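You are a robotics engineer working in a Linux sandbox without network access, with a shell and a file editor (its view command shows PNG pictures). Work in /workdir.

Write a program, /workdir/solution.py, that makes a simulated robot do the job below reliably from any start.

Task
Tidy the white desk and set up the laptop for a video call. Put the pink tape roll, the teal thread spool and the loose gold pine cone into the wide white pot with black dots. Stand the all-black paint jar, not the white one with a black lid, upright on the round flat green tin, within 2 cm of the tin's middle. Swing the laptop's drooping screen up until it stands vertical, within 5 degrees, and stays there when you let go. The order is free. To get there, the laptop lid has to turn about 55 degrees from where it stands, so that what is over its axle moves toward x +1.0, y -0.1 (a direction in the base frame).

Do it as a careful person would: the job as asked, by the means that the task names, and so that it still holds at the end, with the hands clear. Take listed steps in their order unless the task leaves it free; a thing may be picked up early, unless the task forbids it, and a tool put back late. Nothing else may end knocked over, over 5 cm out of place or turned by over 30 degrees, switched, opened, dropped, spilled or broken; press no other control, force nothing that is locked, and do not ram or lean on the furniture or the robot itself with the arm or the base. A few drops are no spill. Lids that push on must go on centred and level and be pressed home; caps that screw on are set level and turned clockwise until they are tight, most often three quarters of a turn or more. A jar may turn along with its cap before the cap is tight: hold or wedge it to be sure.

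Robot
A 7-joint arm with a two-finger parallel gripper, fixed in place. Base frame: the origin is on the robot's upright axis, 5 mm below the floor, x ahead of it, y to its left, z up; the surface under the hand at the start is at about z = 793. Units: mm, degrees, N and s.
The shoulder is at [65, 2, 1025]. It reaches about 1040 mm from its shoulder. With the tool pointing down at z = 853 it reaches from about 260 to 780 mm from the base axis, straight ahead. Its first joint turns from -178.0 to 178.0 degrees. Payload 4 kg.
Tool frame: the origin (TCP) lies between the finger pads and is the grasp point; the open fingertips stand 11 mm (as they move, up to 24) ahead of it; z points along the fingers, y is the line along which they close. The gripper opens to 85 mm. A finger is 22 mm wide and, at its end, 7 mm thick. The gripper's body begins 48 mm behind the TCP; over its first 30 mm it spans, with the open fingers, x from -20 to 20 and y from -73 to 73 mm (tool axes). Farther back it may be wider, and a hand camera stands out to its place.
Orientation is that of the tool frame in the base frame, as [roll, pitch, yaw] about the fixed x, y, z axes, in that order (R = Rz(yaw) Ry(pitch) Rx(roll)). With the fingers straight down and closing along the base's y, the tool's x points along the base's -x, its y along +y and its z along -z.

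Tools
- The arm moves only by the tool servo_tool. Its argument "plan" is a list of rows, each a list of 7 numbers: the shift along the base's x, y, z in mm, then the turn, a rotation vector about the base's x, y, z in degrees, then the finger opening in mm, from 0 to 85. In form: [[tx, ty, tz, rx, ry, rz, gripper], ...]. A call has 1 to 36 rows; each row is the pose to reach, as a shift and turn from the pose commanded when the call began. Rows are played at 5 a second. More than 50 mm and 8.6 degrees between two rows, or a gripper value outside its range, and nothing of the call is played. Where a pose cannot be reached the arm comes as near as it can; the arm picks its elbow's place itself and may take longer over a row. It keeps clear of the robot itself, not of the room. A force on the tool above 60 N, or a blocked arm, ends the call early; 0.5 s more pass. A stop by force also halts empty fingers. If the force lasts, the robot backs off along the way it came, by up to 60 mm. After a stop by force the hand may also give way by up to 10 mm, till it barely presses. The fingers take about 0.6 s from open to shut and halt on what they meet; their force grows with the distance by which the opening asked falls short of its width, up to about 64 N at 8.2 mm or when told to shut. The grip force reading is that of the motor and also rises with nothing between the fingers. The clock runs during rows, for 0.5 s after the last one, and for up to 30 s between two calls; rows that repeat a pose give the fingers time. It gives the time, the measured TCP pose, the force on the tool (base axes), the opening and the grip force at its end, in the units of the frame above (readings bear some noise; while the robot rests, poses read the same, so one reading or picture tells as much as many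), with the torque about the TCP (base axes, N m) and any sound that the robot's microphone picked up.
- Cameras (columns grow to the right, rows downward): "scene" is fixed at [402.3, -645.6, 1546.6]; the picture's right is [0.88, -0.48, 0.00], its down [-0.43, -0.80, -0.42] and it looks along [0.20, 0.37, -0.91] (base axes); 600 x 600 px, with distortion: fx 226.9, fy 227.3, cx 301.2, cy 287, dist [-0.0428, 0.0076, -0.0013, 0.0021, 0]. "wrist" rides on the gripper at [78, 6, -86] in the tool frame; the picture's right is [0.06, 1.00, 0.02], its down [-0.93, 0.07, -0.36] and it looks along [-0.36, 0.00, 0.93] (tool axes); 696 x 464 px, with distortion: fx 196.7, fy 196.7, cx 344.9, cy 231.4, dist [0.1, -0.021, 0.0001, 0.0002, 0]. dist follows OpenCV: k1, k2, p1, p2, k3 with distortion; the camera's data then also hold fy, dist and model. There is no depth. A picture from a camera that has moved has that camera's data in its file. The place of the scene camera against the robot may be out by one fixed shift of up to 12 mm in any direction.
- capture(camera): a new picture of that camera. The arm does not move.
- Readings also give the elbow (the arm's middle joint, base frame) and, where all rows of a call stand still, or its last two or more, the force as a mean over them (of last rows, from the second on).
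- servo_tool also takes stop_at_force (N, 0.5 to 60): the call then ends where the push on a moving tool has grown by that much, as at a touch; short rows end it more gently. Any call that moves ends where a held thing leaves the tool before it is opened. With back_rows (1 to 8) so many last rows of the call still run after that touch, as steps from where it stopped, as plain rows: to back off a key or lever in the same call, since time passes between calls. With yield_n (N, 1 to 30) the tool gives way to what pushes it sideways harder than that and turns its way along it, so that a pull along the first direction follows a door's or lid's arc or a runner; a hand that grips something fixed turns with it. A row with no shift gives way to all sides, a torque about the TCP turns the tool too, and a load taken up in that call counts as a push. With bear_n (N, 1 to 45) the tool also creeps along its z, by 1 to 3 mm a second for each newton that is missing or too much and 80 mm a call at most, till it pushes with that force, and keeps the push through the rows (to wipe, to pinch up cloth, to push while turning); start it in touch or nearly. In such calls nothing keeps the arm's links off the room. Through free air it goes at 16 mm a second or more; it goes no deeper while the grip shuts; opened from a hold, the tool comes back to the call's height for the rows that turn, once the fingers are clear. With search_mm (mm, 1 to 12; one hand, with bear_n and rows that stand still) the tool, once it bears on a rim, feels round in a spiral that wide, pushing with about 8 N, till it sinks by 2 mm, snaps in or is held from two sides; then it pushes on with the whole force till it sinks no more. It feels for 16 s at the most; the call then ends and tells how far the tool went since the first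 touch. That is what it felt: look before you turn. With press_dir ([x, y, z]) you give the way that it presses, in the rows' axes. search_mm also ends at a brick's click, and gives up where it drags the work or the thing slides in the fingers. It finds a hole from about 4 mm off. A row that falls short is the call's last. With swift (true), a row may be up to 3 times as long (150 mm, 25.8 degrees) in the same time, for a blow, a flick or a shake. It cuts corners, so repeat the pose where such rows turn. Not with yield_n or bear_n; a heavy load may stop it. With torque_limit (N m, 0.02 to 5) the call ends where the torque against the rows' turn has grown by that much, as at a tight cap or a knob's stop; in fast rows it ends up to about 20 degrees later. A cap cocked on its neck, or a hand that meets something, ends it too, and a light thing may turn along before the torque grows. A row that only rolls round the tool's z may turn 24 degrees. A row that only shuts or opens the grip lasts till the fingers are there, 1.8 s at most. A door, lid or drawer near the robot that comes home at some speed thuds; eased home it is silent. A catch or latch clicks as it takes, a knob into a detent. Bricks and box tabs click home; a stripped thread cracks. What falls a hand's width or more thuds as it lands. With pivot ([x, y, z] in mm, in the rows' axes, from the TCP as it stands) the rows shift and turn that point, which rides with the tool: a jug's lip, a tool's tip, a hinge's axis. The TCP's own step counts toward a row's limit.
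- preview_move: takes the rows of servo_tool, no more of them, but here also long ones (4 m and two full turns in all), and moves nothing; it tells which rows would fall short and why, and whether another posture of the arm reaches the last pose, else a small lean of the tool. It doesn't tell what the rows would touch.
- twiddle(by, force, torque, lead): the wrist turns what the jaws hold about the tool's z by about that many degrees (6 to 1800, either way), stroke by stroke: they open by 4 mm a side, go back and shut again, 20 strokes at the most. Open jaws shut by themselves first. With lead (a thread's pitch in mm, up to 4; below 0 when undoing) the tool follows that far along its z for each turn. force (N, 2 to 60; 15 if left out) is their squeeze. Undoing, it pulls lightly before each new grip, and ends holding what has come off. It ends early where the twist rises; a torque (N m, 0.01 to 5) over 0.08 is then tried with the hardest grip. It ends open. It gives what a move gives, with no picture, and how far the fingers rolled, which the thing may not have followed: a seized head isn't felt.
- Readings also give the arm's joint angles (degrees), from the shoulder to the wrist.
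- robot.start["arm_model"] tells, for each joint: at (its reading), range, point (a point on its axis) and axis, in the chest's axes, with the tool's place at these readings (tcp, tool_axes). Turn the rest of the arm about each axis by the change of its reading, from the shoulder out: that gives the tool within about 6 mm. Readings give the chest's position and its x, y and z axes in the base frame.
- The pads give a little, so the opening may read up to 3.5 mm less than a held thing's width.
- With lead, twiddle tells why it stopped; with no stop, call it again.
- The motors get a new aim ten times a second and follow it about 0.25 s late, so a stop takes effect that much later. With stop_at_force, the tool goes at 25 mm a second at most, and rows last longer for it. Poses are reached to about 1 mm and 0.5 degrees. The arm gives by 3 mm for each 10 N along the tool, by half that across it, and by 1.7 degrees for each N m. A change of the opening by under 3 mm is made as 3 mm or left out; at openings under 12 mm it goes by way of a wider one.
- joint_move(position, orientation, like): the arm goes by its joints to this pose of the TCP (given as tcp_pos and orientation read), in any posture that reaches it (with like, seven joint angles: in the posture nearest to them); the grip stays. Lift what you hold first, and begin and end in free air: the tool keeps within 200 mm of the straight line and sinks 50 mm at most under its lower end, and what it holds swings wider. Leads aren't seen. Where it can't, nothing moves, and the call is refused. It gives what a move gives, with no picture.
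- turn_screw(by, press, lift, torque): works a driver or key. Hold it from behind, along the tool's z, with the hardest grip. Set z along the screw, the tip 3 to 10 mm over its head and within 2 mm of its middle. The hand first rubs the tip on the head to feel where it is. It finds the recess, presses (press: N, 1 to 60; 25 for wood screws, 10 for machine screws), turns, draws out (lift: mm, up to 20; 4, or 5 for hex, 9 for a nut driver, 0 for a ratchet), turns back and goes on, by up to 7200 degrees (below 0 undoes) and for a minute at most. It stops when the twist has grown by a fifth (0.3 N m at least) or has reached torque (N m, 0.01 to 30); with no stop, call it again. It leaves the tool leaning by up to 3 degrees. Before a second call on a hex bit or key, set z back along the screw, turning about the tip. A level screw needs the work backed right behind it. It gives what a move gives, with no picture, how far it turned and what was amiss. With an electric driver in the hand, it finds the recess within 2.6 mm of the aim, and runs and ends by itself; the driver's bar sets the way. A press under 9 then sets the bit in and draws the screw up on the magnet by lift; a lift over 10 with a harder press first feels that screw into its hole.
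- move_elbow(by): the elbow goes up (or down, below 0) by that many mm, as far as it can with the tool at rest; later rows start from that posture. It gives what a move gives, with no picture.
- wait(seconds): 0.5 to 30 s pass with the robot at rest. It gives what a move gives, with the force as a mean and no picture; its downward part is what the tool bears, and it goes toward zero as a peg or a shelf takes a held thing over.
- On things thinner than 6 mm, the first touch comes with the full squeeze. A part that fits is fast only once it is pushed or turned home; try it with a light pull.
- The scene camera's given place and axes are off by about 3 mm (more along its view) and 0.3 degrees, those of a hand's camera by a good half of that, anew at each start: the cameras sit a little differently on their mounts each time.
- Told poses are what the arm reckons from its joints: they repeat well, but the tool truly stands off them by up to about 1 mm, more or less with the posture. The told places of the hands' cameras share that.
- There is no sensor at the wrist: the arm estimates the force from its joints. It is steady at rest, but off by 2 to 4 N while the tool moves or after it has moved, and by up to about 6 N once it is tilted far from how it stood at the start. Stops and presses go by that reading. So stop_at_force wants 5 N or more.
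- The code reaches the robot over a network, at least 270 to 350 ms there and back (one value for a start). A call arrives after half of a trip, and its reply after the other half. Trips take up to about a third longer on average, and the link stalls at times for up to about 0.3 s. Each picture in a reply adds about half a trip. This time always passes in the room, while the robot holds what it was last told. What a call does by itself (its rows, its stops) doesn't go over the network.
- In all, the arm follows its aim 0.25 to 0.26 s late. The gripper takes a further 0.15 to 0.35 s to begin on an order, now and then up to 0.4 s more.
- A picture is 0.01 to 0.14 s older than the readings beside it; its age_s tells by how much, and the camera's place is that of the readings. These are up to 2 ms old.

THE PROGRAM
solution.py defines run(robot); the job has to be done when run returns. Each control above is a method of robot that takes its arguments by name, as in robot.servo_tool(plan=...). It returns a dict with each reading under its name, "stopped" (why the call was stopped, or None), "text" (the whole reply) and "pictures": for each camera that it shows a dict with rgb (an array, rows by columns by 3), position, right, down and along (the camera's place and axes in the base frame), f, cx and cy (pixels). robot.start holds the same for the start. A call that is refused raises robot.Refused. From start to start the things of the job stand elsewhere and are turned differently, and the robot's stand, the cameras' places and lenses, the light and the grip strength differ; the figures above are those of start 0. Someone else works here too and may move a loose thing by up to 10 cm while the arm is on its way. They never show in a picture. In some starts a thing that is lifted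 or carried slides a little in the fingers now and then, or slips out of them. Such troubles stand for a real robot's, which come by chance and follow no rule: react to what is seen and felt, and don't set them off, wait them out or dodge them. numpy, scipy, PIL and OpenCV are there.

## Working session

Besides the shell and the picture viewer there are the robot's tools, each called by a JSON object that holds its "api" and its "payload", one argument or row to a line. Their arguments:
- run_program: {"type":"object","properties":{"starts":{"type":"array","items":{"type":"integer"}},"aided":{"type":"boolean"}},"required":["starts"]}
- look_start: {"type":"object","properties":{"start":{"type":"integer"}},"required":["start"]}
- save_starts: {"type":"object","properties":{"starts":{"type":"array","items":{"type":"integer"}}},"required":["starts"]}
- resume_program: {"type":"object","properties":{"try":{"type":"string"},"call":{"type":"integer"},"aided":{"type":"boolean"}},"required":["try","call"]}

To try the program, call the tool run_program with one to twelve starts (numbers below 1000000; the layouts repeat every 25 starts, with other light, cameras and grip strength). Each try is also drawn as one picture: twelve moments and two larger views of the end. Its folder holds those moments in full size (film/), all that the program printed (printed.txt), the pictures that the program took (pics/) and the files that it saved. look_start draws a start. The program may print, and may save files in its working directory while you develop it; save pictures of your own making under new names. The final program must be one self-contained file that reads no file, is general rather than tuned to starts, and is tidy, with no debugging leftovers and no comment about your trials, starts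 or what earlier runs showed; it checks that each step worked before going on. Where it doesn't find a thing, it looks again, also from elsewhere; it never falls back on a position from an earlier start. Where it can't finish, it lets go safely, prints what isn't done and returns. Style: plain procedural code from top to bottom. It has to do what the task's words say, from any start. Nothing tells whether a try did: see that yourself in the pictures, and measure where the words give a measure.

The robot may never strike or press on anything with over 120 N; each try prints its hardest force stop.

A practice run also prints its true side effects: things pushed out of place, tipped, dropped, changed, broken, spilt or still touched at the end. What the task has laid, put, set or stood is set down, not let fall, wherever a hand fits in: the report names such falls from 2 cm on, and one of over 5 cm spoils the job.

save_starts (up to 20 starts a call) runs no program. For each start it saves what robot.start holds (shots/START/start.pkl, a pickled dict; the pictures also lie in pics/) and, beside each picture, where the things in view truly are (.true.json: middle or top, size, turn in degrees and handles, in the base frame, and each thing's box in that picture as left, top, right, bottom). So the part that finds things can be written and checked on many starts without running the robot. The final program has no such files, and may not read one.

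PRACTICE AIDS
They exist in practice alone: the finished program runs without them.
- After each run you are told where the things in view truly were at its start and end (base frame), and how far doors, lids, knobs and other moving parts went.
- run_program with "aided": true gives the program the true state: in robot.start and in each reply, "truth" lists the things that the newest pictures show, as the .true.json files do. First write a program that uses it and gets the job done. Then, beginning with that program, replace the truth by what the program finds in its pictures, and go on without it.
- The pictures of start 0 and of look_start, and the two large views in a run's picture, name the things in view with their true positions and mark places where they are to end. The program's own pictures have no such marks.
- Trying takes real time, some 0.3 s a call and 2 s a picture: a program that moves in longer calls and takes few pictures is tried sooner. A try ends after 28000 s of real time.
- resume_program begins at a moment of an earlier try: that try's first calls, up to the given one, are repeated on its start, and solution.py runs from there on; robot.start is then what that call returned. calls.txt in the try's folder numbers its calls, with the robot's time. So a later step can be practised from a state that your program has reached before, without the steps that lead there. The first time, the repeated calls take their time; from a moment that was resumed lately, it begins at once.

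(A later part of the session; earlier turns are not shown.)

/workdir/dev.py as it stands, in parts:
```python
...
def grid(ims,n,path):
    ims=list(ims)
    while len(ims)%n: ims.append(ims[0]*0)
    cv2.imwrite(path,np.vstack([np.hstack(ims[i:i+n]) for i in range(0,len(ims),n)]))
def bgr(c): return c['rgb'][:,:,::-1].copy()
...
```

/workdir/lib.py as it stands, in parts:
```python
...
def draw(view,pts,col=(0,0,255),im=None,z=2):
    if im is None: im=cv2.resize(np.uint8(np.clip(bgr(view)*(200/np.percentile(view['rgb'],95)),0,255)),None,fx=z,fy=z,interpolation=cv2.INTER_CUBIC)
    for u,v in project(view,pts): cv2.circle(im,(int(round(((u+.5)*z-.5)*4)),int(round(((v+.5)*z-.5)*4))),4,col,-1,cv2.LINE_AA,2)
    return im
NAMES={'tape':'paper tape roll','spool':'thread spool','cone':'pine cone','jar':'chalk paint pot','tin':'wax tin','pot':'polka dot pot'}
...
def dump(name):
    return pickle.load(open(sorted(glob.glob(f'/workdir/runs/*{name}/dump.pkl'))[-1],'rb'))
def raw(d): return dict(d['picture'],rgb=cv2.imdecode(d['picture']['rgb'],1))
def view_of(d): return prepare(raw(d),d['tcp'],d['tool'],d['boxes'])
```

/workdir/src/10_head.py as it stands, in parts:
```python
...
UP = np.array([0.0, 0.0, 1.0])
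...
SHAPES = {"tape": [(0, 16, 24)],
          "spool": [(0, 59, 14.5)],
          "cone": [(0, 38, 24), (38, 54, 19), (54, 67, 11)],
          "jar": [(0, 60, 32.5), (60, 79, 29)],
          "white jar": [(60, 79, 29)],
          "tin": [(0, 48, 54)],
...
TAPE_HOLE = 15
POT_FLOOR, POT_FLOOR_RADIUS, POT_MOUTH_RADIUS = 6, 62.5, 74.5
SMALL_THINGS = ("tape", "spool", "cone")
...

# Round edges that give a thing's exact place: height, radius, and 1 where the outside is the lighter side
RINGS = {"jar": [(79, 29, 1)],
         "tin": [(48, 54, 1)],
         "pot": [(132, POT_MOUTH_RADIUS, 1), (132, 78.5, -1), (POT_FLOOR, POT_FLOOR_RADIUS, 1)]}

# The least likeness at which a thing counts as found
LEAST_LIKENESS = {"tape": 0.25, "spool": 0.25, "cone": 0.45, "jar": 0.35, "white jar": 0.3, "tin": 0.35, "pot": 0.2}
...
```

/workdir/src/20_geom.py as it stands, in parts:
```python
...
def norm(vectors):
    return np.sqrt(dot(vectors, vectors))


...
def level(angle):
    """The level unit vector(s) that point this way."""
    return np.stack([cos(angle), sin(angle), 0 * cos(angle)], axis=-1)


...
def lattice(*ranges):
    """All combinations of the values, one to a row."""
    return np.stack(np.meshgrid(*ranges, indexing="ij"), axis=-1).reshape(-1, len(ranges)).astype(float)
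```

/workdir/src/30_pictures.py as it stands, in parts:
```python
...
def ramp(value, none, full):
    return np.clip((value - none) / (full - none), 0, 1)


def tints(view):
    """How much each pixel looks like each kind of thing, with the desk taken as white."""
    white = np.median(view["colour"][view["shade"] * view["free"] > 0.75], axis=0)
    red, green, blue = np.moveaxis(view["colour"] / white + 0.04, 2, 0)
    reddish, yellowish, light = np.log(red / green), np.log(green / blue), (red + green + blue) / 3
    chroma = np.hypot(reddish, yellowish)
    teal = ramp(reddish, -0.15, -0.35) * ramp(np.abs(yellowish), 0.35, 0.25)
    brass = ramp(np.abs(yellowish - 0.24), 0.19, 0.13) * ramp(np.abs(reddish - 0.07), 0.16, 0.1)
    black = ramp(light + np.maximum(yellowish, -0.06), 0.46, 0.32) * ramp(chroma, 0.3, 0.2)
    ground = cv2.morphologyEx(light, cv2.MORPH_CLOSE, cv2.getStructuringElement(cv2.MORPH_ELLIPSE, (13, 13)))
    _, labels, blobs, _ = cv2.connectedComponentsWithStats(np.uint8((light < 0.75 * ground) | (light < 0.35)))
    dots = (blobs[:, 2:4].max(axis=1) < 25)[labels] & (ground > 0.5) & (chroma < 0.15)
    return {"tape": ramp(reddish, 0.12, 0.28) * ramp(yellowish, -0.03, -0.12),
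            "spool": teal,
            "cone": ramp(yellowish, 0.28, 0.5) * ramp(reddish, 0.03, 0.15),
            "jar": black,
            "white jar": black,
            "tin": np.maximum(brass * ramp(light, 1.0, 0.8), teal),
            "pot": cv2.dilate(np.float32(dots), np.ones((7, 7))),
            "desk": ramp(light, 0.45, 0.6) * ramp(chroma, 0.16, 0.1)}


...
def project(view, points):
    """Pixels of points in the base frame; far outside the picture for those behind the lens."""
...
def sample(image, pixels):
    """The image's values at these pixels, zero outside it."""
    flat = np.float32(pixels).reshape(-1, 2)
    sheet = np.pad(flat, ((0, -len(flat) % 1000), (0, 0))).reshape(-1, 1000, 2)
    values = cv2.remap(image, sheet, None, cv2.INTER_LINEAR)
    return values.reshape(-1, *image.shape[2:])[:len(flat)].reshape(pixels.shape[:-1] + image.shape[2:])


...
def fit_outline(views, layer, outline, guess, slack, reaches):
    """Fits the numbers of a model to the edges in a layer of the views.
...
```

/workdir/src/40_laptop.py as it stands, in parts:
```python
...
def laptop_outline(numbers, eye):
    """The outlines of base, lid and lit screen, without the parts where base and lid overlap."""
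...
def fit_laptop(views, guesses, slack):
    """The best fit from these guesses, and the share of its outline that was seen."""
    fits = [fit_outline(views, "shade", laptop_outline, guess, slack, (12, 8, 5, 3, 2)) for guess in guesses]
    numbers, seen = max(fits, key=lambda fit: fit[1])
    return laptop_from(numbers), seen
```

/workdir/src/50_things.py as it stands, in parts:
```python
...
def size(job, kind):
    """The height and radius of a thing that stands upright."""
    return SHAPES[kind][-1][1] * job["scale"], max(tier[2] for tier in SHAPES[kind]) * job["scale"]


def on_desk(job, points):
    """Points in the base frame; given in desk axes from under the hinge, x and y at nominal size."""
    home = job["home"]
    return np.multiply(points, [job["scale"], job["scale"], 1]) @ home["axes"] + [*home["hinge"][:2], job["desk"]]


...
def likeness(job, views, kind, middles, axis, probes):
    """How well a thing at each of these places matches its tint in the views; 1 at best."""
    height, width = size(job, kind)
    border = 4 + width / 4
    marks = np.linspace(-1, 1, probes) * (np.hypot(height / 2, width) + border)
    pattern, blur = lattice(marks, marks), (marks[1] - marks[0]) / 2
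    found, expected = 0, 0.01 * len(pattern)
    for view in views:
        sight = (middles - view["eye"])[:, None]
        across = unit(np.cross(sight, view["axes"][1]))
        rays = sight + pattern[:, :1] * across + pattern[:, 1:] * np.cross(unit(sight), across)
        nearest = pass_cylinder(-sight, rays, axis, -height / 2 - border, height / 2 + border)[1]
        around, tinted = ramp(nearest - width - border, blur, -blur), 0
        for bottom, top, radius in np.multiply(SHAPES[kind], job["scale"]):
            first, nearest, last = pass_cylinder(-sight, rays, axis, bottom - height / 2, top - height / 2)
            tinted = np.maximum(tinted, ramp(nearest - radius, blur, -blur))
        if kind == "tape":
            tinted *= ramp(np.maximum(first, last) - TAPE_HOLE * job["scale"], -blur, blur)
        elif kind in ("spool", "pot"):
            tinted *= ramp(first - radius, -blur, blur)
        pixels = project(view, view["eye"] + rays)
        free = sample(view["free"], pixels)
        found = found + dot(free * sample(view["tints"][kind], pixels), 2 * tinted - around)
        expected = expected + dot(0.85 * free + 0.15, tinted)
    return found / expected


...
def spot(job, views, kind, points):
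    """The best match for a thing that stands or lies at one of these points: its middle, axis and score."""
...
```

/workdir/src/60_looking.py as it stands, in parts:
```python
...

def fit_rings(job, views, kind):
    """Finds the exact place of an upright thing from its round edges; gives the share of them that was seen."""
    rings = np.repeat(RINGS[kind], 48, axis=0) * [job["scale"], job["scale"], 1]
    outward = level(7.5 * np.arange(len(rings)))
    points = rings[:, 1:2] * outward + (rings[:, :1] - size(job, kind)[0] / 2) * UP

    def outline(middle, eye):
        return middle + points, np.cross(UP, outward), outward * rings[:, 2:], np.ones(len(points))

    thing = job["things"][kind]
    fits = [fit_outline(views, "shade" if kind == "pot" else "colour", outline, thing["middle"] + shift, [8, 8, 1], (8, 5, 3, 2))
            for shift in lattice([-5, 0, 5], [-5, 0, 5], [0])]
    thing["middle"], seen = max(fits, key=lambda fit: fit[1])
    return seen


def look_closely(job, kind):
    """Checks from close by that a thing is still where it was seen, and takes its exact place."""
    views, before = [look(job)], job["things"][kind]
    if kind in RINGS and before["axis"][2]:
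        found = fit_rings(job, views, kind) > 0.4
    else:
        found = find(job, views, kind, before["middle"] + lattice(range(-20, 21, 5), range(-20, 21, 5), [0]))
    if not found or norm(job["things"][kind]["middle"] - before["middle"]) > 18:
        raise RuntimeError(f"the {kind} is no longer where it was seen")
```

```bash
cd /workdir && for r in 028_start228 028_start211; do echo == $r; grep -E "^(spot (jar|tape|cone|spool)|rings|pot plan)" runs/$r/log.txt | sed 's/\[0. 0. 1.\]//; s/, /,/g; s/ tilt 0//; s/^spot //; s/\[\([0-9]*\),[0-9,]*\] 0/v\1+ 0/' | awk '!/ 0\.0[0-9]/' | tr '\n' ';' ; echo; done; grep -E "feel|set_gap" runs/028_start228/log.txt | cut -c1-150
```

```text
== 028_start228
jar v23+ 0.68 [107,417,829]  err [1,2,5];tape v23+ 0.74 [243,316,798]  err [1,2,5];spool v23+ 0.36 [164,339,819]  err [1,2,5];cone v23+ 0.80 [275,417,823]  err [1,3,5];tape [27] 0.84 [241,316,798]  err [-1,2,5];pot plan [-3,-25,-6] [20,-2,17];rings pot [28] 0.40 [816,-87,855] err [-3,1,5];jar v30+ 0.67 [108,416,829]  err [2,1,5];tape v29+ 0.75 [851,-89,798]  err [6,-1,-1];spool v30+ 0.37 [165,337,819]  err [2,0,5];cone v30+ 0.79 [275,417,823]  err [1,3,5];spool [34] 0.53 [163,340,819]  err [0,3,5];pot plan [-3,-25,-6] [20,-2,9];rings pot [35] 0.46 [820,-87,854] err [1,1,4];jar v37+ 0.68 [108,417,829]  err [2,2,5];tape v36+ 0.69 [850,-88,798]  err [5,0,-1];spool v37+ 0.12 [170,464,819]  err [-618,551,13] tilt 90;spool v36+ 0.10 [724,49,804] [-0.5  0.9 -0. ] err [-64,136,-2] tilt 90;cone v37+ 0.79 [275,417,823]  err [1,3,5];cone [41] 0.84 [274,414,823]  err [0,0,5];pot plan [-2,-20,-7] [-16,2,40];rings pot [42] 0.41 [820,-87,854] err [1,1,4];jar v44+ 0.67 [108,417,829]  err [2,2,5];tape v43+ 0.60 [852,-88,798]  err [6,-2,-1];spool v44+ 0.10 [191,470,804] [1. 0. 0.] err [-591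,575,-2] tilt 90;spool v43+ 0.10 [724,48,804] [-0.5  0.9 -0. ] err [-58,153,-2] tilt 90;cone v44+ 0.28 [274,168,813] [-0.5  0.9 -0. ] err [-564,213,-22] tilt 22;cone v43+ 0.53 [863,-38,813] [0.5 0.9 0. ] err [25,7,-22] tilt 22;rings jar [48] 0.56 [107,421,829] err [1,6,5];rings tin [49] 0.67 [156,517,813] err [-1,1,4];jar v51+ 0.57 [144,540,829]  err [-13,28,-43];tape v50+ 0.59 [852,-88,798]  err [6,-2,-1];spool v51+ 0.13 [185,475,804] [0.9 0.5 0. ] err [-597,580,-2] tilt 90;spool v50+ 0.11 [723,48,804] [-0.5  0.9 -0. ] err [-59,153,-2] tilt 90;cone v51+ 0.29 [274,168,813] [-0.5  0.9 -0. ] err [-564,213,-22] tilt 22;cone v50+ 0.53 [864,-38,813] [0.5 0.9 0. ] err [26,7,-22] tilt 22;
== 028_start211
jar v21+ 0.70 [455,149,764]  err [0,0,1];tape v21+ 0.77 [417,36,735]  err [1,2,1];spool v21+ 0.48 [488,51,755]  err [1,1,1];cone v21+ 0.81 [530,98,758]  err [1,1,0];rings jar [25] 0.25 [449,153,764] err [-10,-51,1];jar v27+ 0.74 [460,204,764]  err [1,0,1];tape v27+ 0.77 [417,36,735]  err [1,2,1];spool v27+ 0.47 [488,51,755]  err [1,1,1];cone v27+ 0.81 [530,98,758]  err [1,1,0];tape [31] 0.83 [416,36,735]  err [0,2,1];pot plan [-19,-6,-71] [6,-19,18];rings pot [32] 0.47 [486,-624,788] err [0,-2,1];jar v34+ 0.75 [460,204,764]  err [1,0,1];tape v33+ 0.80 [499,-650,735]  err [3,-1,-5];spool v34+ 0.48 [488,51,755]  err [1,1,1];cone v34+ 0.81 [530,98,758]  err [1,1,0];rings jar [38] 0.65 [461,205,764] err [2,1,1];rings tin [39] 0.78 [576,226,749] err [0,-2,0];jar v41+ 0.49 [595,250,764]  err [15,24,-43];tape v40+ 0.80 [499,-650,735]  err [3,-1,-5];spool v41+ 0.48 [488,51,755]  err [1,1,1];cone v41+ 0.81 [530,98,758]  err [1,1,0];rings jar [45] 0.23 [595,244,764] err [15,18,-43];jar v47+ 0.49 [594,250,764]  err [14,24,-43];tape v46+ 0.80 [499,-649,735]  err [3,0,-5];spool v47+ 0.47 [488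,51,755]  err [1,1,1];cone v47+ 0.80 [530,98,758]  err [1,1,0];spool [51] 0.57 [485,50,755]  err [-2,0,1];pot plan [-19,-7,-70] [8,-23,6];rings pot [52] 0.54 [488,-623,788] err [2,-1,1];jar v54+ 0.49 [595,250,764]  err [15,24,-43];tape v53+ 0.79 [501,-651,735]  err [4,-1,-5];spool v54+ 0.15 [553,190,741] [-0.9  0.5 -0. ] err [105,802,-5] tilt 90;spool v53+ 0.11 [552,-467,741] [0.5 0.9 0. ] err [104,145,-5] tilt 90;cone v54+ 0.80 [530,98,758]  err [1,1,0];cone [58] 0.84 [529,94,758]  err [0,-3,0];pot plan [-5,-30,-10] [24,-4,24];rings pot [59] 0.40 [487,-621,788] err [1,1,1];jar v61+ 0.50 [594,249,764]  err [14,23,-43];tape v60+ 0.78 [499,-654,735]  err [3,-2,-5];spool v61+ 0.15 [554,189,741] [-0.9  0.5 -0. ] err [106,802,-5] tilt 90;spool v60+ 0.12 [553,-466,741] [0.5 0.9 0. ] err [105,147,-5] tilt 90;cone v61+ 0.26 [559,324,749] [1. 0. 0.] err [62,919,-1] tilt 101;cone v60+ 0.24 [511,-607,758]  err [14,-12,8] tilt 101;rings jar [65] 0.31 [595,250,764] err [15,24,-43];jar v67+ 0.50 [592,238,764]  err [12,12,-43];tape v66+ 0.78 [499,-653,735]  err [3,-1,-5];spool v67+ 0.15 [555,193,741] [-0.9  0.5 -0. ] err [107,806,-5] tilt 90;spool v66+ 0.12 [553,-465,741] [0.5 0.9 0. ] err [105,148,-5] tilt 90;cone v67+ 0.26 [559,324,749] [1. 0. 0.] err [62,919,-1] tilt 101;cone v66+ 0.26 [510,-608,758]  err [13,-13,8] tilt 101;
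   95 s feel<pick_up<put_in_pot t258 [241, 315, 802] [-1, -1, 2] 67.1 0.2 [64, 30, 5, 121, -5, 29, 65] stopped in row 24: the force on the tool change
   97 s set_gap<pick_up<put_in_pot t262 [241, 316, 808] [0, 0, -2] 47.5 17.6 [64, 30, 5, 121, -5, 30, 65]  
   98 s set_gap<pick_up<put_in_pot t263 [241, 316, 808] [0, 0, -1] 47.5 28.0 [64, 30, 5, 121, -5, 30, 65]  
   99 s set_gap<pick_up<put_in_pot t264 [241, 316, 808] [0, 0, -2] 47.5 28.0 [64, 30, 5, 121, -5, 30, 65]  
   100 s set_gap<pick_up<put_in_pot t266 [241, 316, 808] [0, 0, -1] 47.5 28.5 [64, 30, 5, 121, -5, 30, 65]  
   101 s set_gap<pick_up<put_in_pot t267 [241, 316, 808] [0, 0, -1] 47.5 27.9 [64, 30, 5, 121, -5, 30, 65]  
   108 s feel<put_in_pot t284 [836, -89, 870] [-1, 0, -2] 47.5 28.0 [5, 59, 32, 52, -35, 51, 17]  
   109 s set_gap<put_in_pot t286 [836, -89, 870] [-2, 0, -2] 56.3 0.1 [5, 59, 32, 52, -35, 51, 17]  
   127 s feel<pick_up<put_in_pot t330 [163, 340, 845] [-1, 0, -1] 48.4 0.0 [70, 24, -4, 120, 3, 35, 4]  
   128 s set_gap<pick_up<put_in_pot t332 [163, 340, 845] [-1, 0, -1] 28.4 17.2 [70, 24, -4, 120, 3, 35, 4]  
   129 s set_gap<pick_up<put_in_pot t334 [163, 340, 845] [-1, 0, -1] 28.4 28.1 [70, 24, -4, 120, 3, 35, 4]  
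   130 s set_gap<pick_up<put_in_pot t335 [163, 340, 845] [-1, 0, -1] 28.4 28.1 [70, 24, -4, 120, 3, 35, 4]  
   137 s feel<put_in_pot t354 [841, -90, 866] [-1, 0, 2] 28.4 27.4 [1, 58, 20, 52, -23, 47, 12]  
   139 s set_gap<put_in_pot t357 [840, -90, 868] [-1, 0, -2] 38.0 0.1 [1, 58, 20, 52, -23, 48, 12]  
   156 s feel<pick_up<put_in_pot t403 [275, 413, 820] [-1, 0, -1] 71.3 0.1 [61, 37, -2, 100, 1, 42, 127]  
   157 s set_gap<pick_up<put_in_pot t405 [275, 414, 821] [0, 0, -1] 45.2 18.7 [61, 37, -2, 100, 1, 42, 127]  
   158 s set_gap<pick_up<put_in_pot t406 [275, 414, 821] [0, 0, -1] 45.2 18.9 [61, 37, -2, 100, 1, 42, 127]  
   159 s set_gap<pick_up<put_in_pot t408 [275, 414, 821] [0, 0, -1] 45.2 28.2 [61, 37, -2, 100, 1, 42, 127]  
   160 s set_gap<pick_up<put_in_pot t409 [275, 414, 821] [0, 0, -1] 45.2 28.4 [61, 37, -2, 100, 1, 42, 127]  
   161 s set_gap<pick_up<put_in_pot t410 [275, 414, 821] [0, 0, -1] 45.2 28.0 [61, 37, -2, 100, 1, 42, 127]  
   169 s feel<put_in_pot t429 [805, -84, 894] [-2, 0, -1] 43.9 26.2 [8, 58, 40, 53, -40, 60, 18]  
   170 s set_gap<put_in_pot t430 [805, -84, 894] [-2, 0, -1] 52.7 0.1 [8, 58, 40, 53, -40, 60, 18]  
   188 s feel<pick_up<stand_jar_on_tin t474 [107, 421, 836] [-1, 0, 0] 85.1 0.2 [76, 32, -11, 108, 9, 41, -12]  
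   189 s set_gap<pick_up<stand_jar_on_tin t476 [106, 421, 836] [1, 0, 0] 63.5 16.9 [76, 32, -11, 108, 9, 41, -12]  
   190 s set_gap<pick_up<stand_jar_on_tin t478 [106, 421, 836] [0, 0, 0] 63.5 28.7 [76, 32, -11, 108, 9, 41, -12]  
   191 s set_gap<pick_up<stand_jar_on_tin t479 [106, 421, 836] [0, 0, 0] 63.5 28.2 [76, 32, -11, 108, 9, 41, -12]  
   192 s set_gap<pick_up<stand_jar_on_tin t480 [106, 422, 836] [0, 1, 0] 63.5 28.3 [76, 32, -11, 108, 9, 41, -12]  
   193 s set_gap<pick_up<stand_jar_on_tin t481 [106, 422, 836] [0, 1, 0] 63.5 27.9 [76, 32, -11, 108, 9, 41, -12]  
   194 s set_gap<pick_up<stand_jar_on_tin t482 [106, 422, 836] [0, 1, 0] 63.5 28.4 [76, 32, -11, 108, 9, 41, -12]  
   195 s set_gap<pick_up<stand_jar_on_tin t483 [106, 422, 836] [0, 1, 0] 63.5 28.4 [76, 32, -11, 108, 9, 41, -12]  
   201 s feel<set_down<stand_jar_on_tin t492 [156, 517, 884] [0, 1, -3] 63.5 28.5 [70, 39, -16, 83, 12, 59, 11] stopped in row 7: the force on the too
   202 s set_gap<set_down<stand_jar_on_tin t494 [157, 517, 884] [-2, 1, 1] 82.1 0.1 [70, 39, -16, 83, 12, 60, 12]  
```

```bash
cd /workdir && cat > t11.py <<'E'
from lib import *
import sys
ims=[]
for n in sys.argv[1:]:
  for k,d in enumerate(dump(n)):
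    if 'look_closely' in d['who']:
        im=bgr(raw(d))[:420,100:600].copy(); cv2.putText(im,str(k),(5,20),0,.7,(0,0,255),2); ims.append(cv2.resize(im,None,fx=.8,fy=.8,interpolation=cv2.INTER_AREA))
grid(ims,5,'v/a.png')
E
python t11.py 028_start228 028_start211
```

```text
(no output)
```

View /workdir/v/a.png

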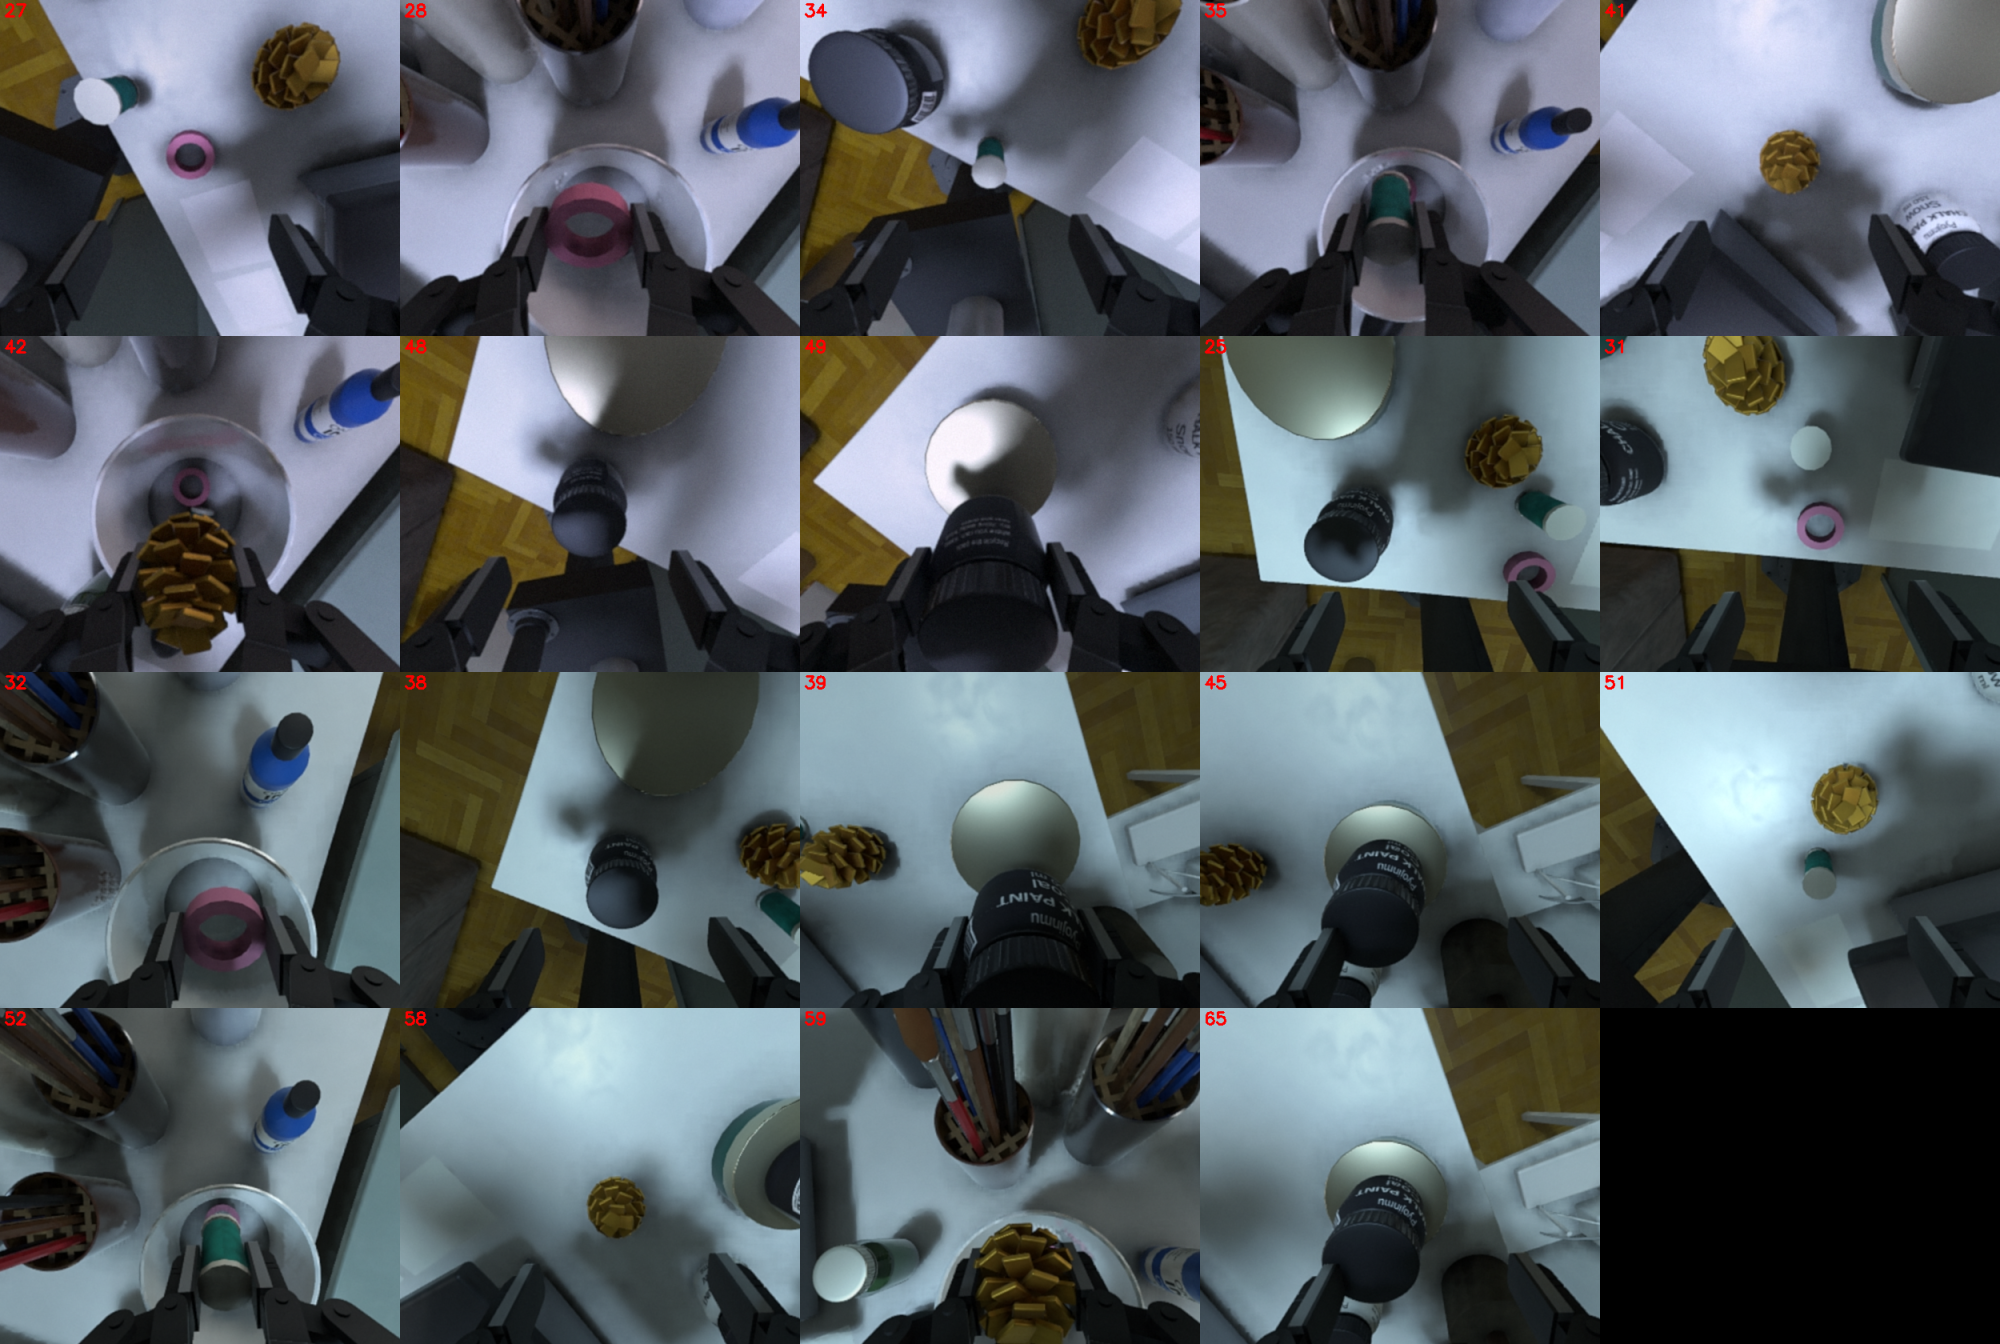

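```bash
cd /workdir && ls -l --time-style=full-iso runs/028_start2*/{pics/000_scene.png,dump.pkl} | cut -c30-; grep "spot tin" runs/028_start211/log.txt | cut -c1-90 | sed -n '3,5p'; cat > t12.py <<'E'
from lib import *
import sys
ims=[]
for n in sys.argv[1:]:
  for k,d in enumerate(dump(n)):
    if 'look_closely' in d['who']:
        job=d['job']; kind=('jar' if job['tries'][-1]=='jar' else None) if 'pick_up' in d['who'] else 'pot' if 'put_in_pot' in d['who'] else 'tin'
        if kind not in('pot','jar'): continue
        v=view_of(d); t=min([t for t in d['truth'] if t['name']==NAMES[kind]],key=lambda t:norm(t['centre']-job['things'][kind]['middle']))
        job['things'][kind]['middle']=np.array(t['centre'])+[2,2,0]; seen=fit_rings(job,[v],kind); m=job['things'][kind]['middle']
        print(k,kind,'%.2f'%seen,m-t['centre'],job['scale']*SHAPES[kind][-1][1],t['size'])
        P=np.vstack([m+(r*level(np.arange(0,360,15))+(h-SHAPES[kind][-1][1]/2)*UP)*job['scale'] for h,r,_ in RINGS[kind]])
        im=draw(v,P[sample(v['free'],project(v,P))>.5]); u,w=np.int32(project(v,m+UP*30)*2); ims.append(np.pad(im,((300,300),(0,0),(0,0)))[w+50:w+470,360:1030])
grid(ims[:9],3,'v/a.png')
E
python t12.py 028_start228 028_start211
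```

```text
3541 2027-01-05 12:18:50.280187145 +0000 runs/028_start211/dump.pkl
6477 1970-01-01 00:00:00.000000000 +0000 runs/028_start211/pics/000_scene.png
1357 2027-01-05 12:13:46.032174312 +0000 runs/028_start228/dump.pkl
8200 1970-01-01 00:00:00.000000000 +0000 runs/028_start228/pics/000_scene.png
spot tin [34, 35, 36, 37] 0.81 [577, 230, 749] [0. 0. 1.] err [1, 2, 0] tilt 0
spot tin [41, 42, 43, 44] 0.45 [735, 273, 749] [0. 0. 1.] err [159, 45, 0] tilt 0
spot tin [47, 48, 49, 50] 0.45 [734, 274, 749] [0. 0. 1.] err [158, 46, 0] tilt 0
28 pot 0.39 [1.7 0.3 0.1] 129.56731613043465 [155.0, 151.0, 130.0]
35 pot 0.53 [1.7 0.5 0.1] 129.56731613043465 [155.0, 151.0, 130.0]
42 pot 0.43 [2.4 1.  0.2] 129.56731613043465 [155.0, 151.0, 130.0]
48 jar 0.58 [ 0.1  0.9 -0.2] 77.54407556291164 [64.0, 64.0, 78.0]
25 jar 0.56 [ 1.5 -0.1  0.1] 72.37223217029306 [60.0, 60.0, 72.0]
32 pot 0.54 [ 0.6 -2.2 -0. ] 120.92575501871752 [145.0, 141.0, 121.0]
38 jar 0.65 [1.4 1.4 0.2] 72.37223217029306 [60.0, 60.0, 72.0]
45 jar 0.47 [ 0.7 -2.4 -0.1] 72.37223217029306 [60.0, 60.0, 72.0]
52 pot 0.53 [ 2.1 -1.4  0.1] 120.92575501871752 [145.0, 141.0, 121.0]
59 pot 0.49 [-0.7 -0.1 -0. ] 120.92575501871752 [145.0, 141.0, 121.0]
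65 jar 0.55 [-3.2 -1.8 -0. ] 72.37223217029306 [60.0, 60.0, 72.0]
```

View /workdir/v/a.png

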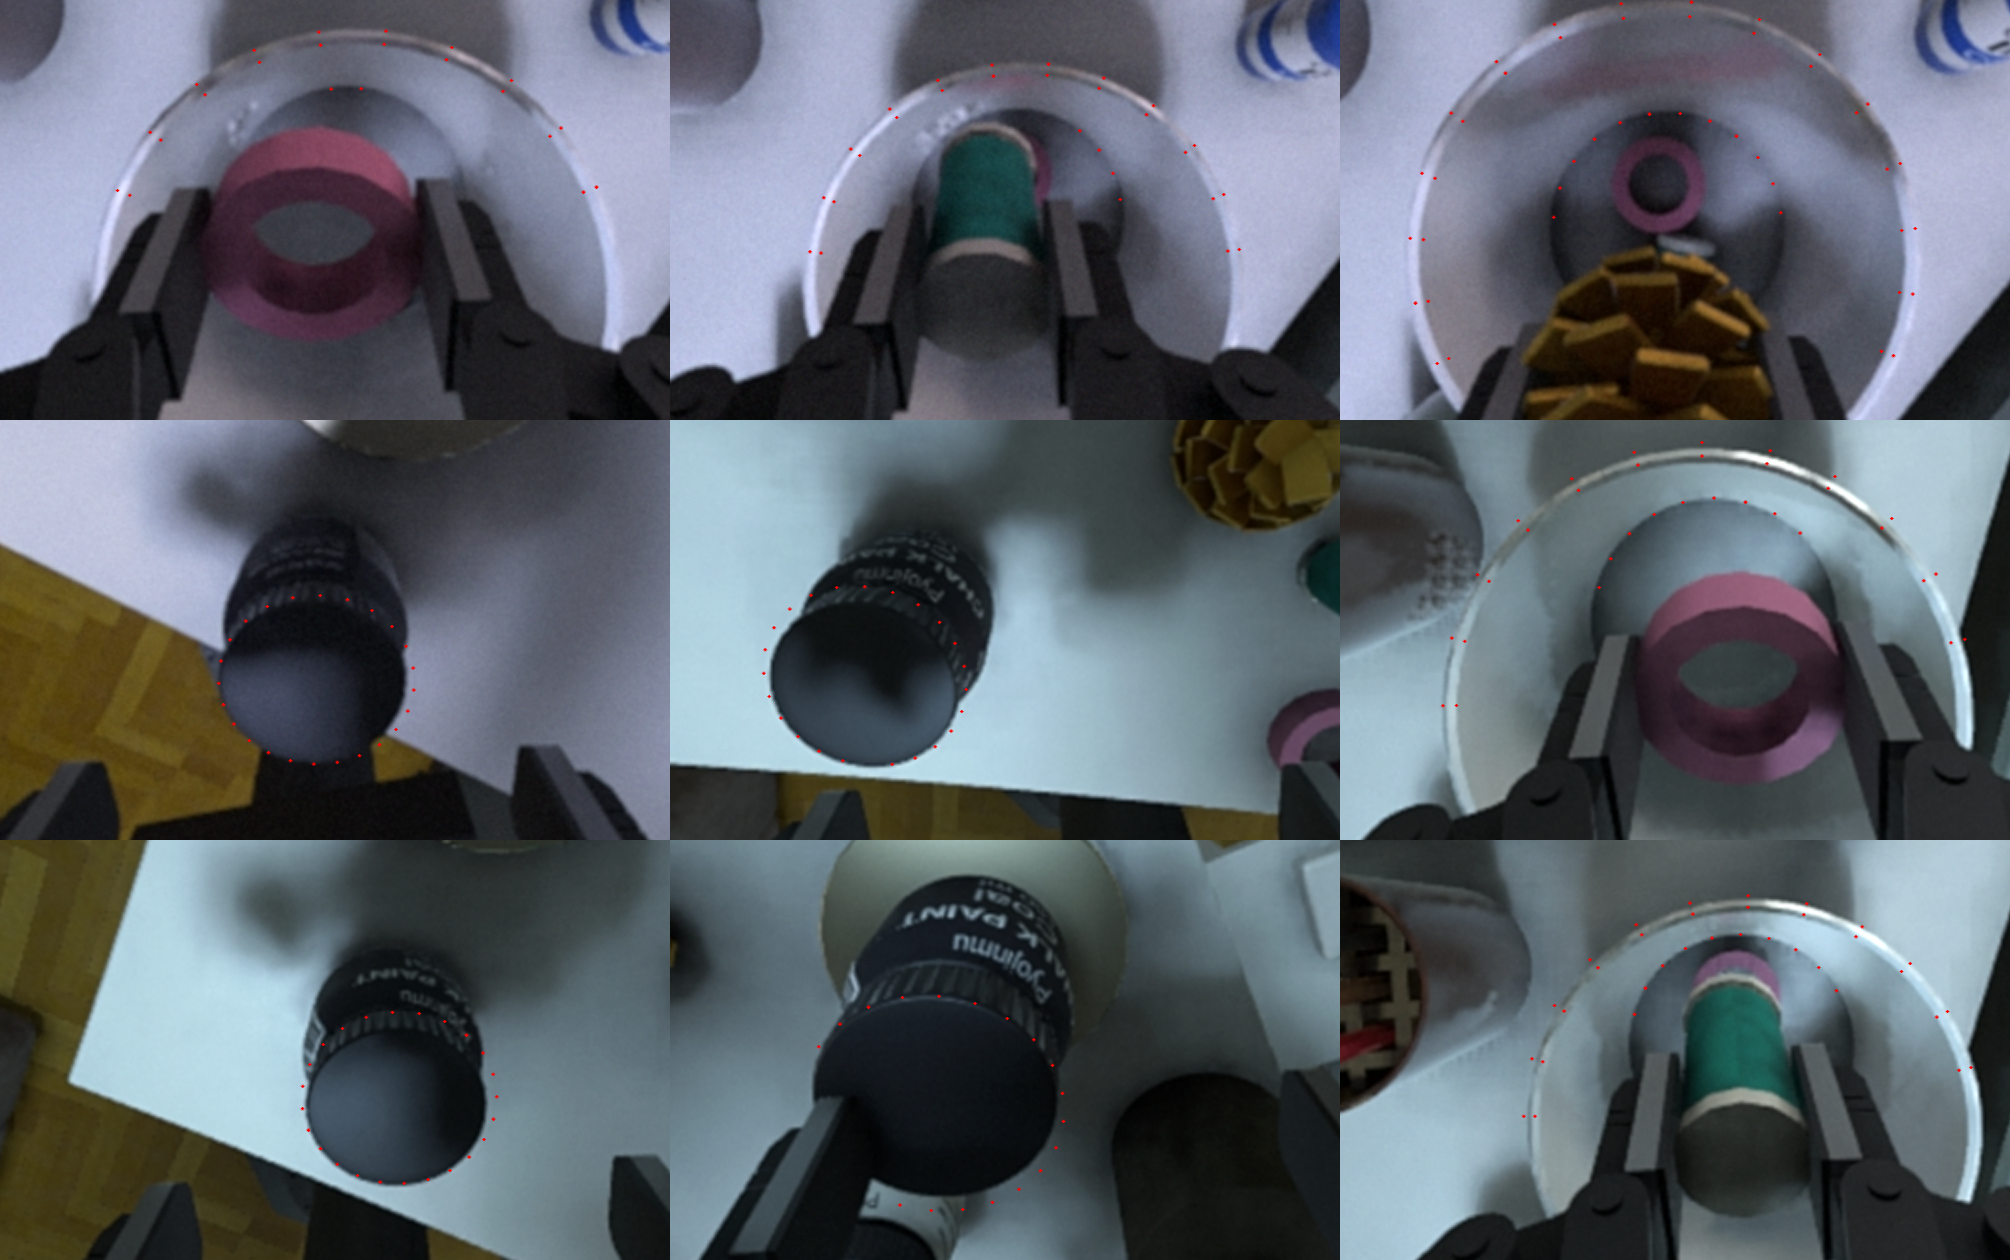

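```bash
cd /workdir && grep -h "^grasp" runs/028_start211/log.txt | head -12 | tr '\n' ';'; python - <<'E'
p='src/60_looking.py'; s=open(p).read()
a=s.index('def fit_rings'); b=s.index('def look_closely')
s=s[:a]+'''def fit_rings(job, views, kind):
    """Finds the exact place of an upright thing from its round edges; gives the share of them that was seen."""
    heights, radii = np.repeat(RINGS[kind], 48, axis=0).T[:, :, None] * job["scale"]
    outward = level(7.5 * np.arange(len(radii)))

    def outline(numbers, _eye):
        points = numbers[:3] + numbers[3] * radii * outward + (heights - size(job, kind)[0] / 2) * UP
        return points, np.cross(UP, outward), outward, np.ones(len(points))

    thing = job["things"][kind]
    fits = [fit_outline(views, "colour", outline, [*(thing["middle"] + shift), 1], [8, 8, 1, 0.01], (8, 5, 3, 2))
            for shift in lattice([-6, 0, 6], [-6, 0, 6], [0])]
    numbers, seen = max(fits, key=lambda fit: fit[1])
    thing["middle"], thing["growth"] = numbers[:3], numbers[3]
    return seen


'''+s[b:]
open(p,'w').write(s)
p='src/10_head.py'; s=open(p).read()
a=s.index('# Round edges'); b=s.index('# The least like')
s=s[:a]+'''# Round edges that give a thing's exact place: height, radius
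RINGS = {"jar": [(79, 27)], "tin": [(48, 54)], "pot": [(131, 77), (POT_FLOOR, POT_FLOOR_RADIUS)]}

'''+s[b:]
s=s.replace("(60, 79, 29)","(60, 79, 27)").replace("6, 62.5, 74.5","6, 63.5, 73.5")
open(p,'w').write(s)
p='src/30_pictures.py'; s=open(p).read()
s=s.replace('''brass * ramp(light, 1.0, 0.8), teal)''','''brass * ramp(light, 0.28, 0.38), teal)''')
open(p,'w').write(s)
p='src/50_things.py'; s=open(p).read()
s=s.replace('''        free = sample(view["free"], pixels)
''','''        free = sample(view["free"], pixels)
        if kind == "tin":
            free *= 1 - sample(view["tints"]["jar"], pixels)
''')
open(p,'w').write(s)
E
cat > t12.py <<'E'
from lib import *
import sys
for n in sys.argv[1:]:
  D=dump(n)
  for k,d in enumerate(D):
    job=d['job']
    if 'look_closely' in d['who']:
        kind=('jar' if job['tries'][-1]=='jar' else None) if 'pick_up' in d['who'] else 'pot' if 'put_in_pot' in d['who'] else 'tin'
        if kind is None: continue
        v=view_of(d); t=min([t for t in d['truth'] if t['name']==NAMES[kind]],key=lambda t:norm(t['centre']-job['things'][kind]['middle'])); out=[]
        for off in ([40,0,0],[0,-30,0],[-25,25,0],[4,4,0]):
            job['things'][kind]['middle']=np.array(t['centre'])+off; out.append('%.2f'%fit_rings(job,[v],kind)); m=job['things'][kind]['middle']
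        print(k,kind,*out,m-t['centre'],'%.3f'%job['things'][kind]['growth'])
  job=D[-1]['job']; vs=[view_of(d) for d in D[-5:]]; left=on_desk(job,lattice(range(-470,0,10),range(0,620,10),[0])); tin=np.array([t for t in D[-2]['truth'] if t['name']=='wax tin'][0]['centre'])
  a=spot(job,vs[1:],'tin',left); job['things']['tin']=a; print(a,tin,spot(job,vs[1:],'tin',left[norm(left-tin)>100])['score'],spot(job,vs[1:],'jar',left))
  for k,d in enumerate(D):
    if 'check_lid' in d['who']:
        job=d['job']; v=view_of(d); L=[t for t in d['truth'] if t['name']=='laptop lid'][0]
        l,seen=fit_laptop([v],[[*job["laptop"]["numbers"][:5], angle] for angle in range(30, 101, 5)],[25, 15, 1, 4, 0.003, 8]); print(L['now'],'%.1f'%(l['angle']-L['now']),(l['hinge']-L['pivot'])[:2].round(),'%.2f'%seen,end='; ')
  print()
E
python t12.py 028_start228 028_start211
```

```text
grasp jar 0;grasp jar 0;grasp jar 0;grasp tape 0;grasp spool 6;grasp cone 6;grasp jar 0;grasp tape 0;grasp tape 0;grasp jar 0;grasp jar 0;grasp jar 0;28 pot 0.33 0.35 0.20 0.71 [-0.8  1.3 -0.1] 0.998
35 pot 0.35 0.43 0.61 0.82 [ 3.1 -0.4  0. ] 1.001
42 pot 0.30 0.39 0.40 0.58 [ 0.4  1.7 -0.4] 0.994
48 jar 0.33 0.19 0.42 0.92 [-1.2  1.4  0.8] 1.011
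49 tin 0.22 0.43 0.21 0.85 [-0.1  1.3  0. ] 1.000
{'middle': array([156.4, 517.7, 813.4]), 'axis': array([0., 0., 1.]), 'score': np.float64(0.44932503404346924)} [157. 517. 809.] 0.2036520218002021 {'middle': array([158.3, 512. , 875.7]), 'axis': array([0., 0., 1.]), 'score': np.float64(0.7704568229621143)}
43.2 -0.1 [ 0. -2.] 0.82; 43.2 -0.0 [0. 1.] 0.97; 51.4 0.3 [ 0. -1.] 0.80; 51.4 -0.3 [1. 1.] 0.82; 59.5 0.4 [ 1. -2.] 0.76; 59.5 0.1 [0. 1.] 0.77; 67.5 0.2 [-0. -1.] 0.90; 67.5 -0.0 [1. 1.] 0.86; 75.4 0.2 [-0. -1.] 0.93; 75.4 -0.5 [1. 1.] 0.91; 83.2 -0.1 [ 0. -0.] 0.96; 83.2 -0.6 [1. 1.] 0.99; 90.0 -0.1 [ 0. -0.] 0.99; 90.0 -0.6 [1. 2.] 0.99; 
25 jar 0.29 0.25 0.25 0.88 [-0.8  0.2  0.1] 1.002
32 pot 0.33 0.35 0.30 0.78 [ 2.8  0.2 -0.2] 0.997
38 jar 0.31 0.23 0.26 0.96 [-1.3  1.   0.1] 1.001
39 tin 0.38 0.19 0.21 0.85 [ 0.3 -1.8 -0.2] 0.997
45 jar 0.45 0.17 0.44 0.95 [-1.2 -1.1  0.1] 1.001
52 pot 0.44 0.33 0.48 0.86 [ 0.6 -1.8  0.2] 1.003
59 pot 0.36 0.21 0.00 0.50 [ 0.4 -1.3 -0. ] 1.000
65 jar 0.57 0.17 0.35 0.92 [-1.1 -1.  -0.2] 0.998
{'middle': array([577.4, 230.3, 749.5]), 'axis': array([0., 0., 1.]), 'score': np.float64(0.5442722206690637)} [576. 228. 749.] 0.1796461009629376 {'middle': array([579.5, 226.6, 807.7]), 'axis': array([0., 0., 1.]), 'score': np.float64(0.7896935793125947)}
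38.0 0.1 [1. 2.] 0.88; 38.0 0.1 [-1.  2.] 0.91; 53.7 -4.6 [1. 3.] 0.72; 53.7 -0.3 [-1.  2.] 0.99; 66.7 0.1 [0. 2.] 0.90; 66.7 0.2 [-2.  1.] 0.92; 64.9 0.4 [-1.  3.] 0.77; 64.9 -7.9 [-2.  3.] 0.84; 66.4 0.2 [-1.  2.] 0.85; 66.4 0.3 [-3.  2.] 0.92; 91.9 0.1 [-1.  3.] 0.96; 91.9 -1.1 [-3.  4.] 0.87; 
```

```bash
cd /workdir && grep -h "^spot pot" runs/028_start2*/log.txt | awk '{printf "%s %s%s; ", $5,$13,$14}'; cat > t13.py <<'E'
from lib import *
D=dump('028_start211'); ims=[]
for k in (10,11,14,15):
    d=D[k]; job=d['job']; v=view_of(d); L=[t for t in d['truth'] if t['name']=='laptop lid'][0]
    l,seen=fit_laptop([v],[[*job["laptop"]["numbers"][:5], angle] for angle in range(30, 101, 5)],[25, 15, 1, 4, 0.003, 8])
    l2,s2=fit_laptop([v],[[*L['pivot'][:2],*job["laptop"]["numbers"][2:5], L['now']]],[25, 15, 1, 4, 0.003, 8]); print(k,l['angle'],seen,l2['angle'],s2)
    o=laptop_outline(l['numbers'],v['eye']); im=draw(v,o[0][o[3]]); o=laptop_outline(l2['numbers'],v['eye']); ims.append(draw(v,o[0][o[3]],(0,255,0),im)[:520,(100 if k%2==0 else 450):][:,:940])
for k in (20,21):
    v=view_of(D[k]); im=bgr(v)*0.7*(0.5+0.5*v['free'][...,None]); im[...,2]+=70*v['tints']['pot']; ims.append(cv2.resize(np.uint8(im),None,fx=2,fy=2)[:520,400:1340])
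grid(ims,2,'v/a.png')
E
python t13.py
```

```text
0.18 [13,20,; 0.30 [-12,3,; 0.13 [20,20,; 0.05 [-27,-156,; 0.35 [2,4,; 0.30 [7,4,; 0.24 [-12,0,; 0.25 [-12,-3,; 0.37 [3,8,; 0.33 [4,8,; 0.35 [-2,2,; 0.19 [-5,-17,; 0.37 [-4,-2,; 10 49.120223000481175 0.7155172413793104 53.49143149328135 0.856
11 53.44312282919724 0.9891304347826086 53.45728671253604 0.9782608695652174
14 65.26406266810248 0.7652582159624414 65.26274476980355 0.7652582159624414
15 56.99668369834327 0.8444444444444444 65.32040447415133 0.8918918918918919
```

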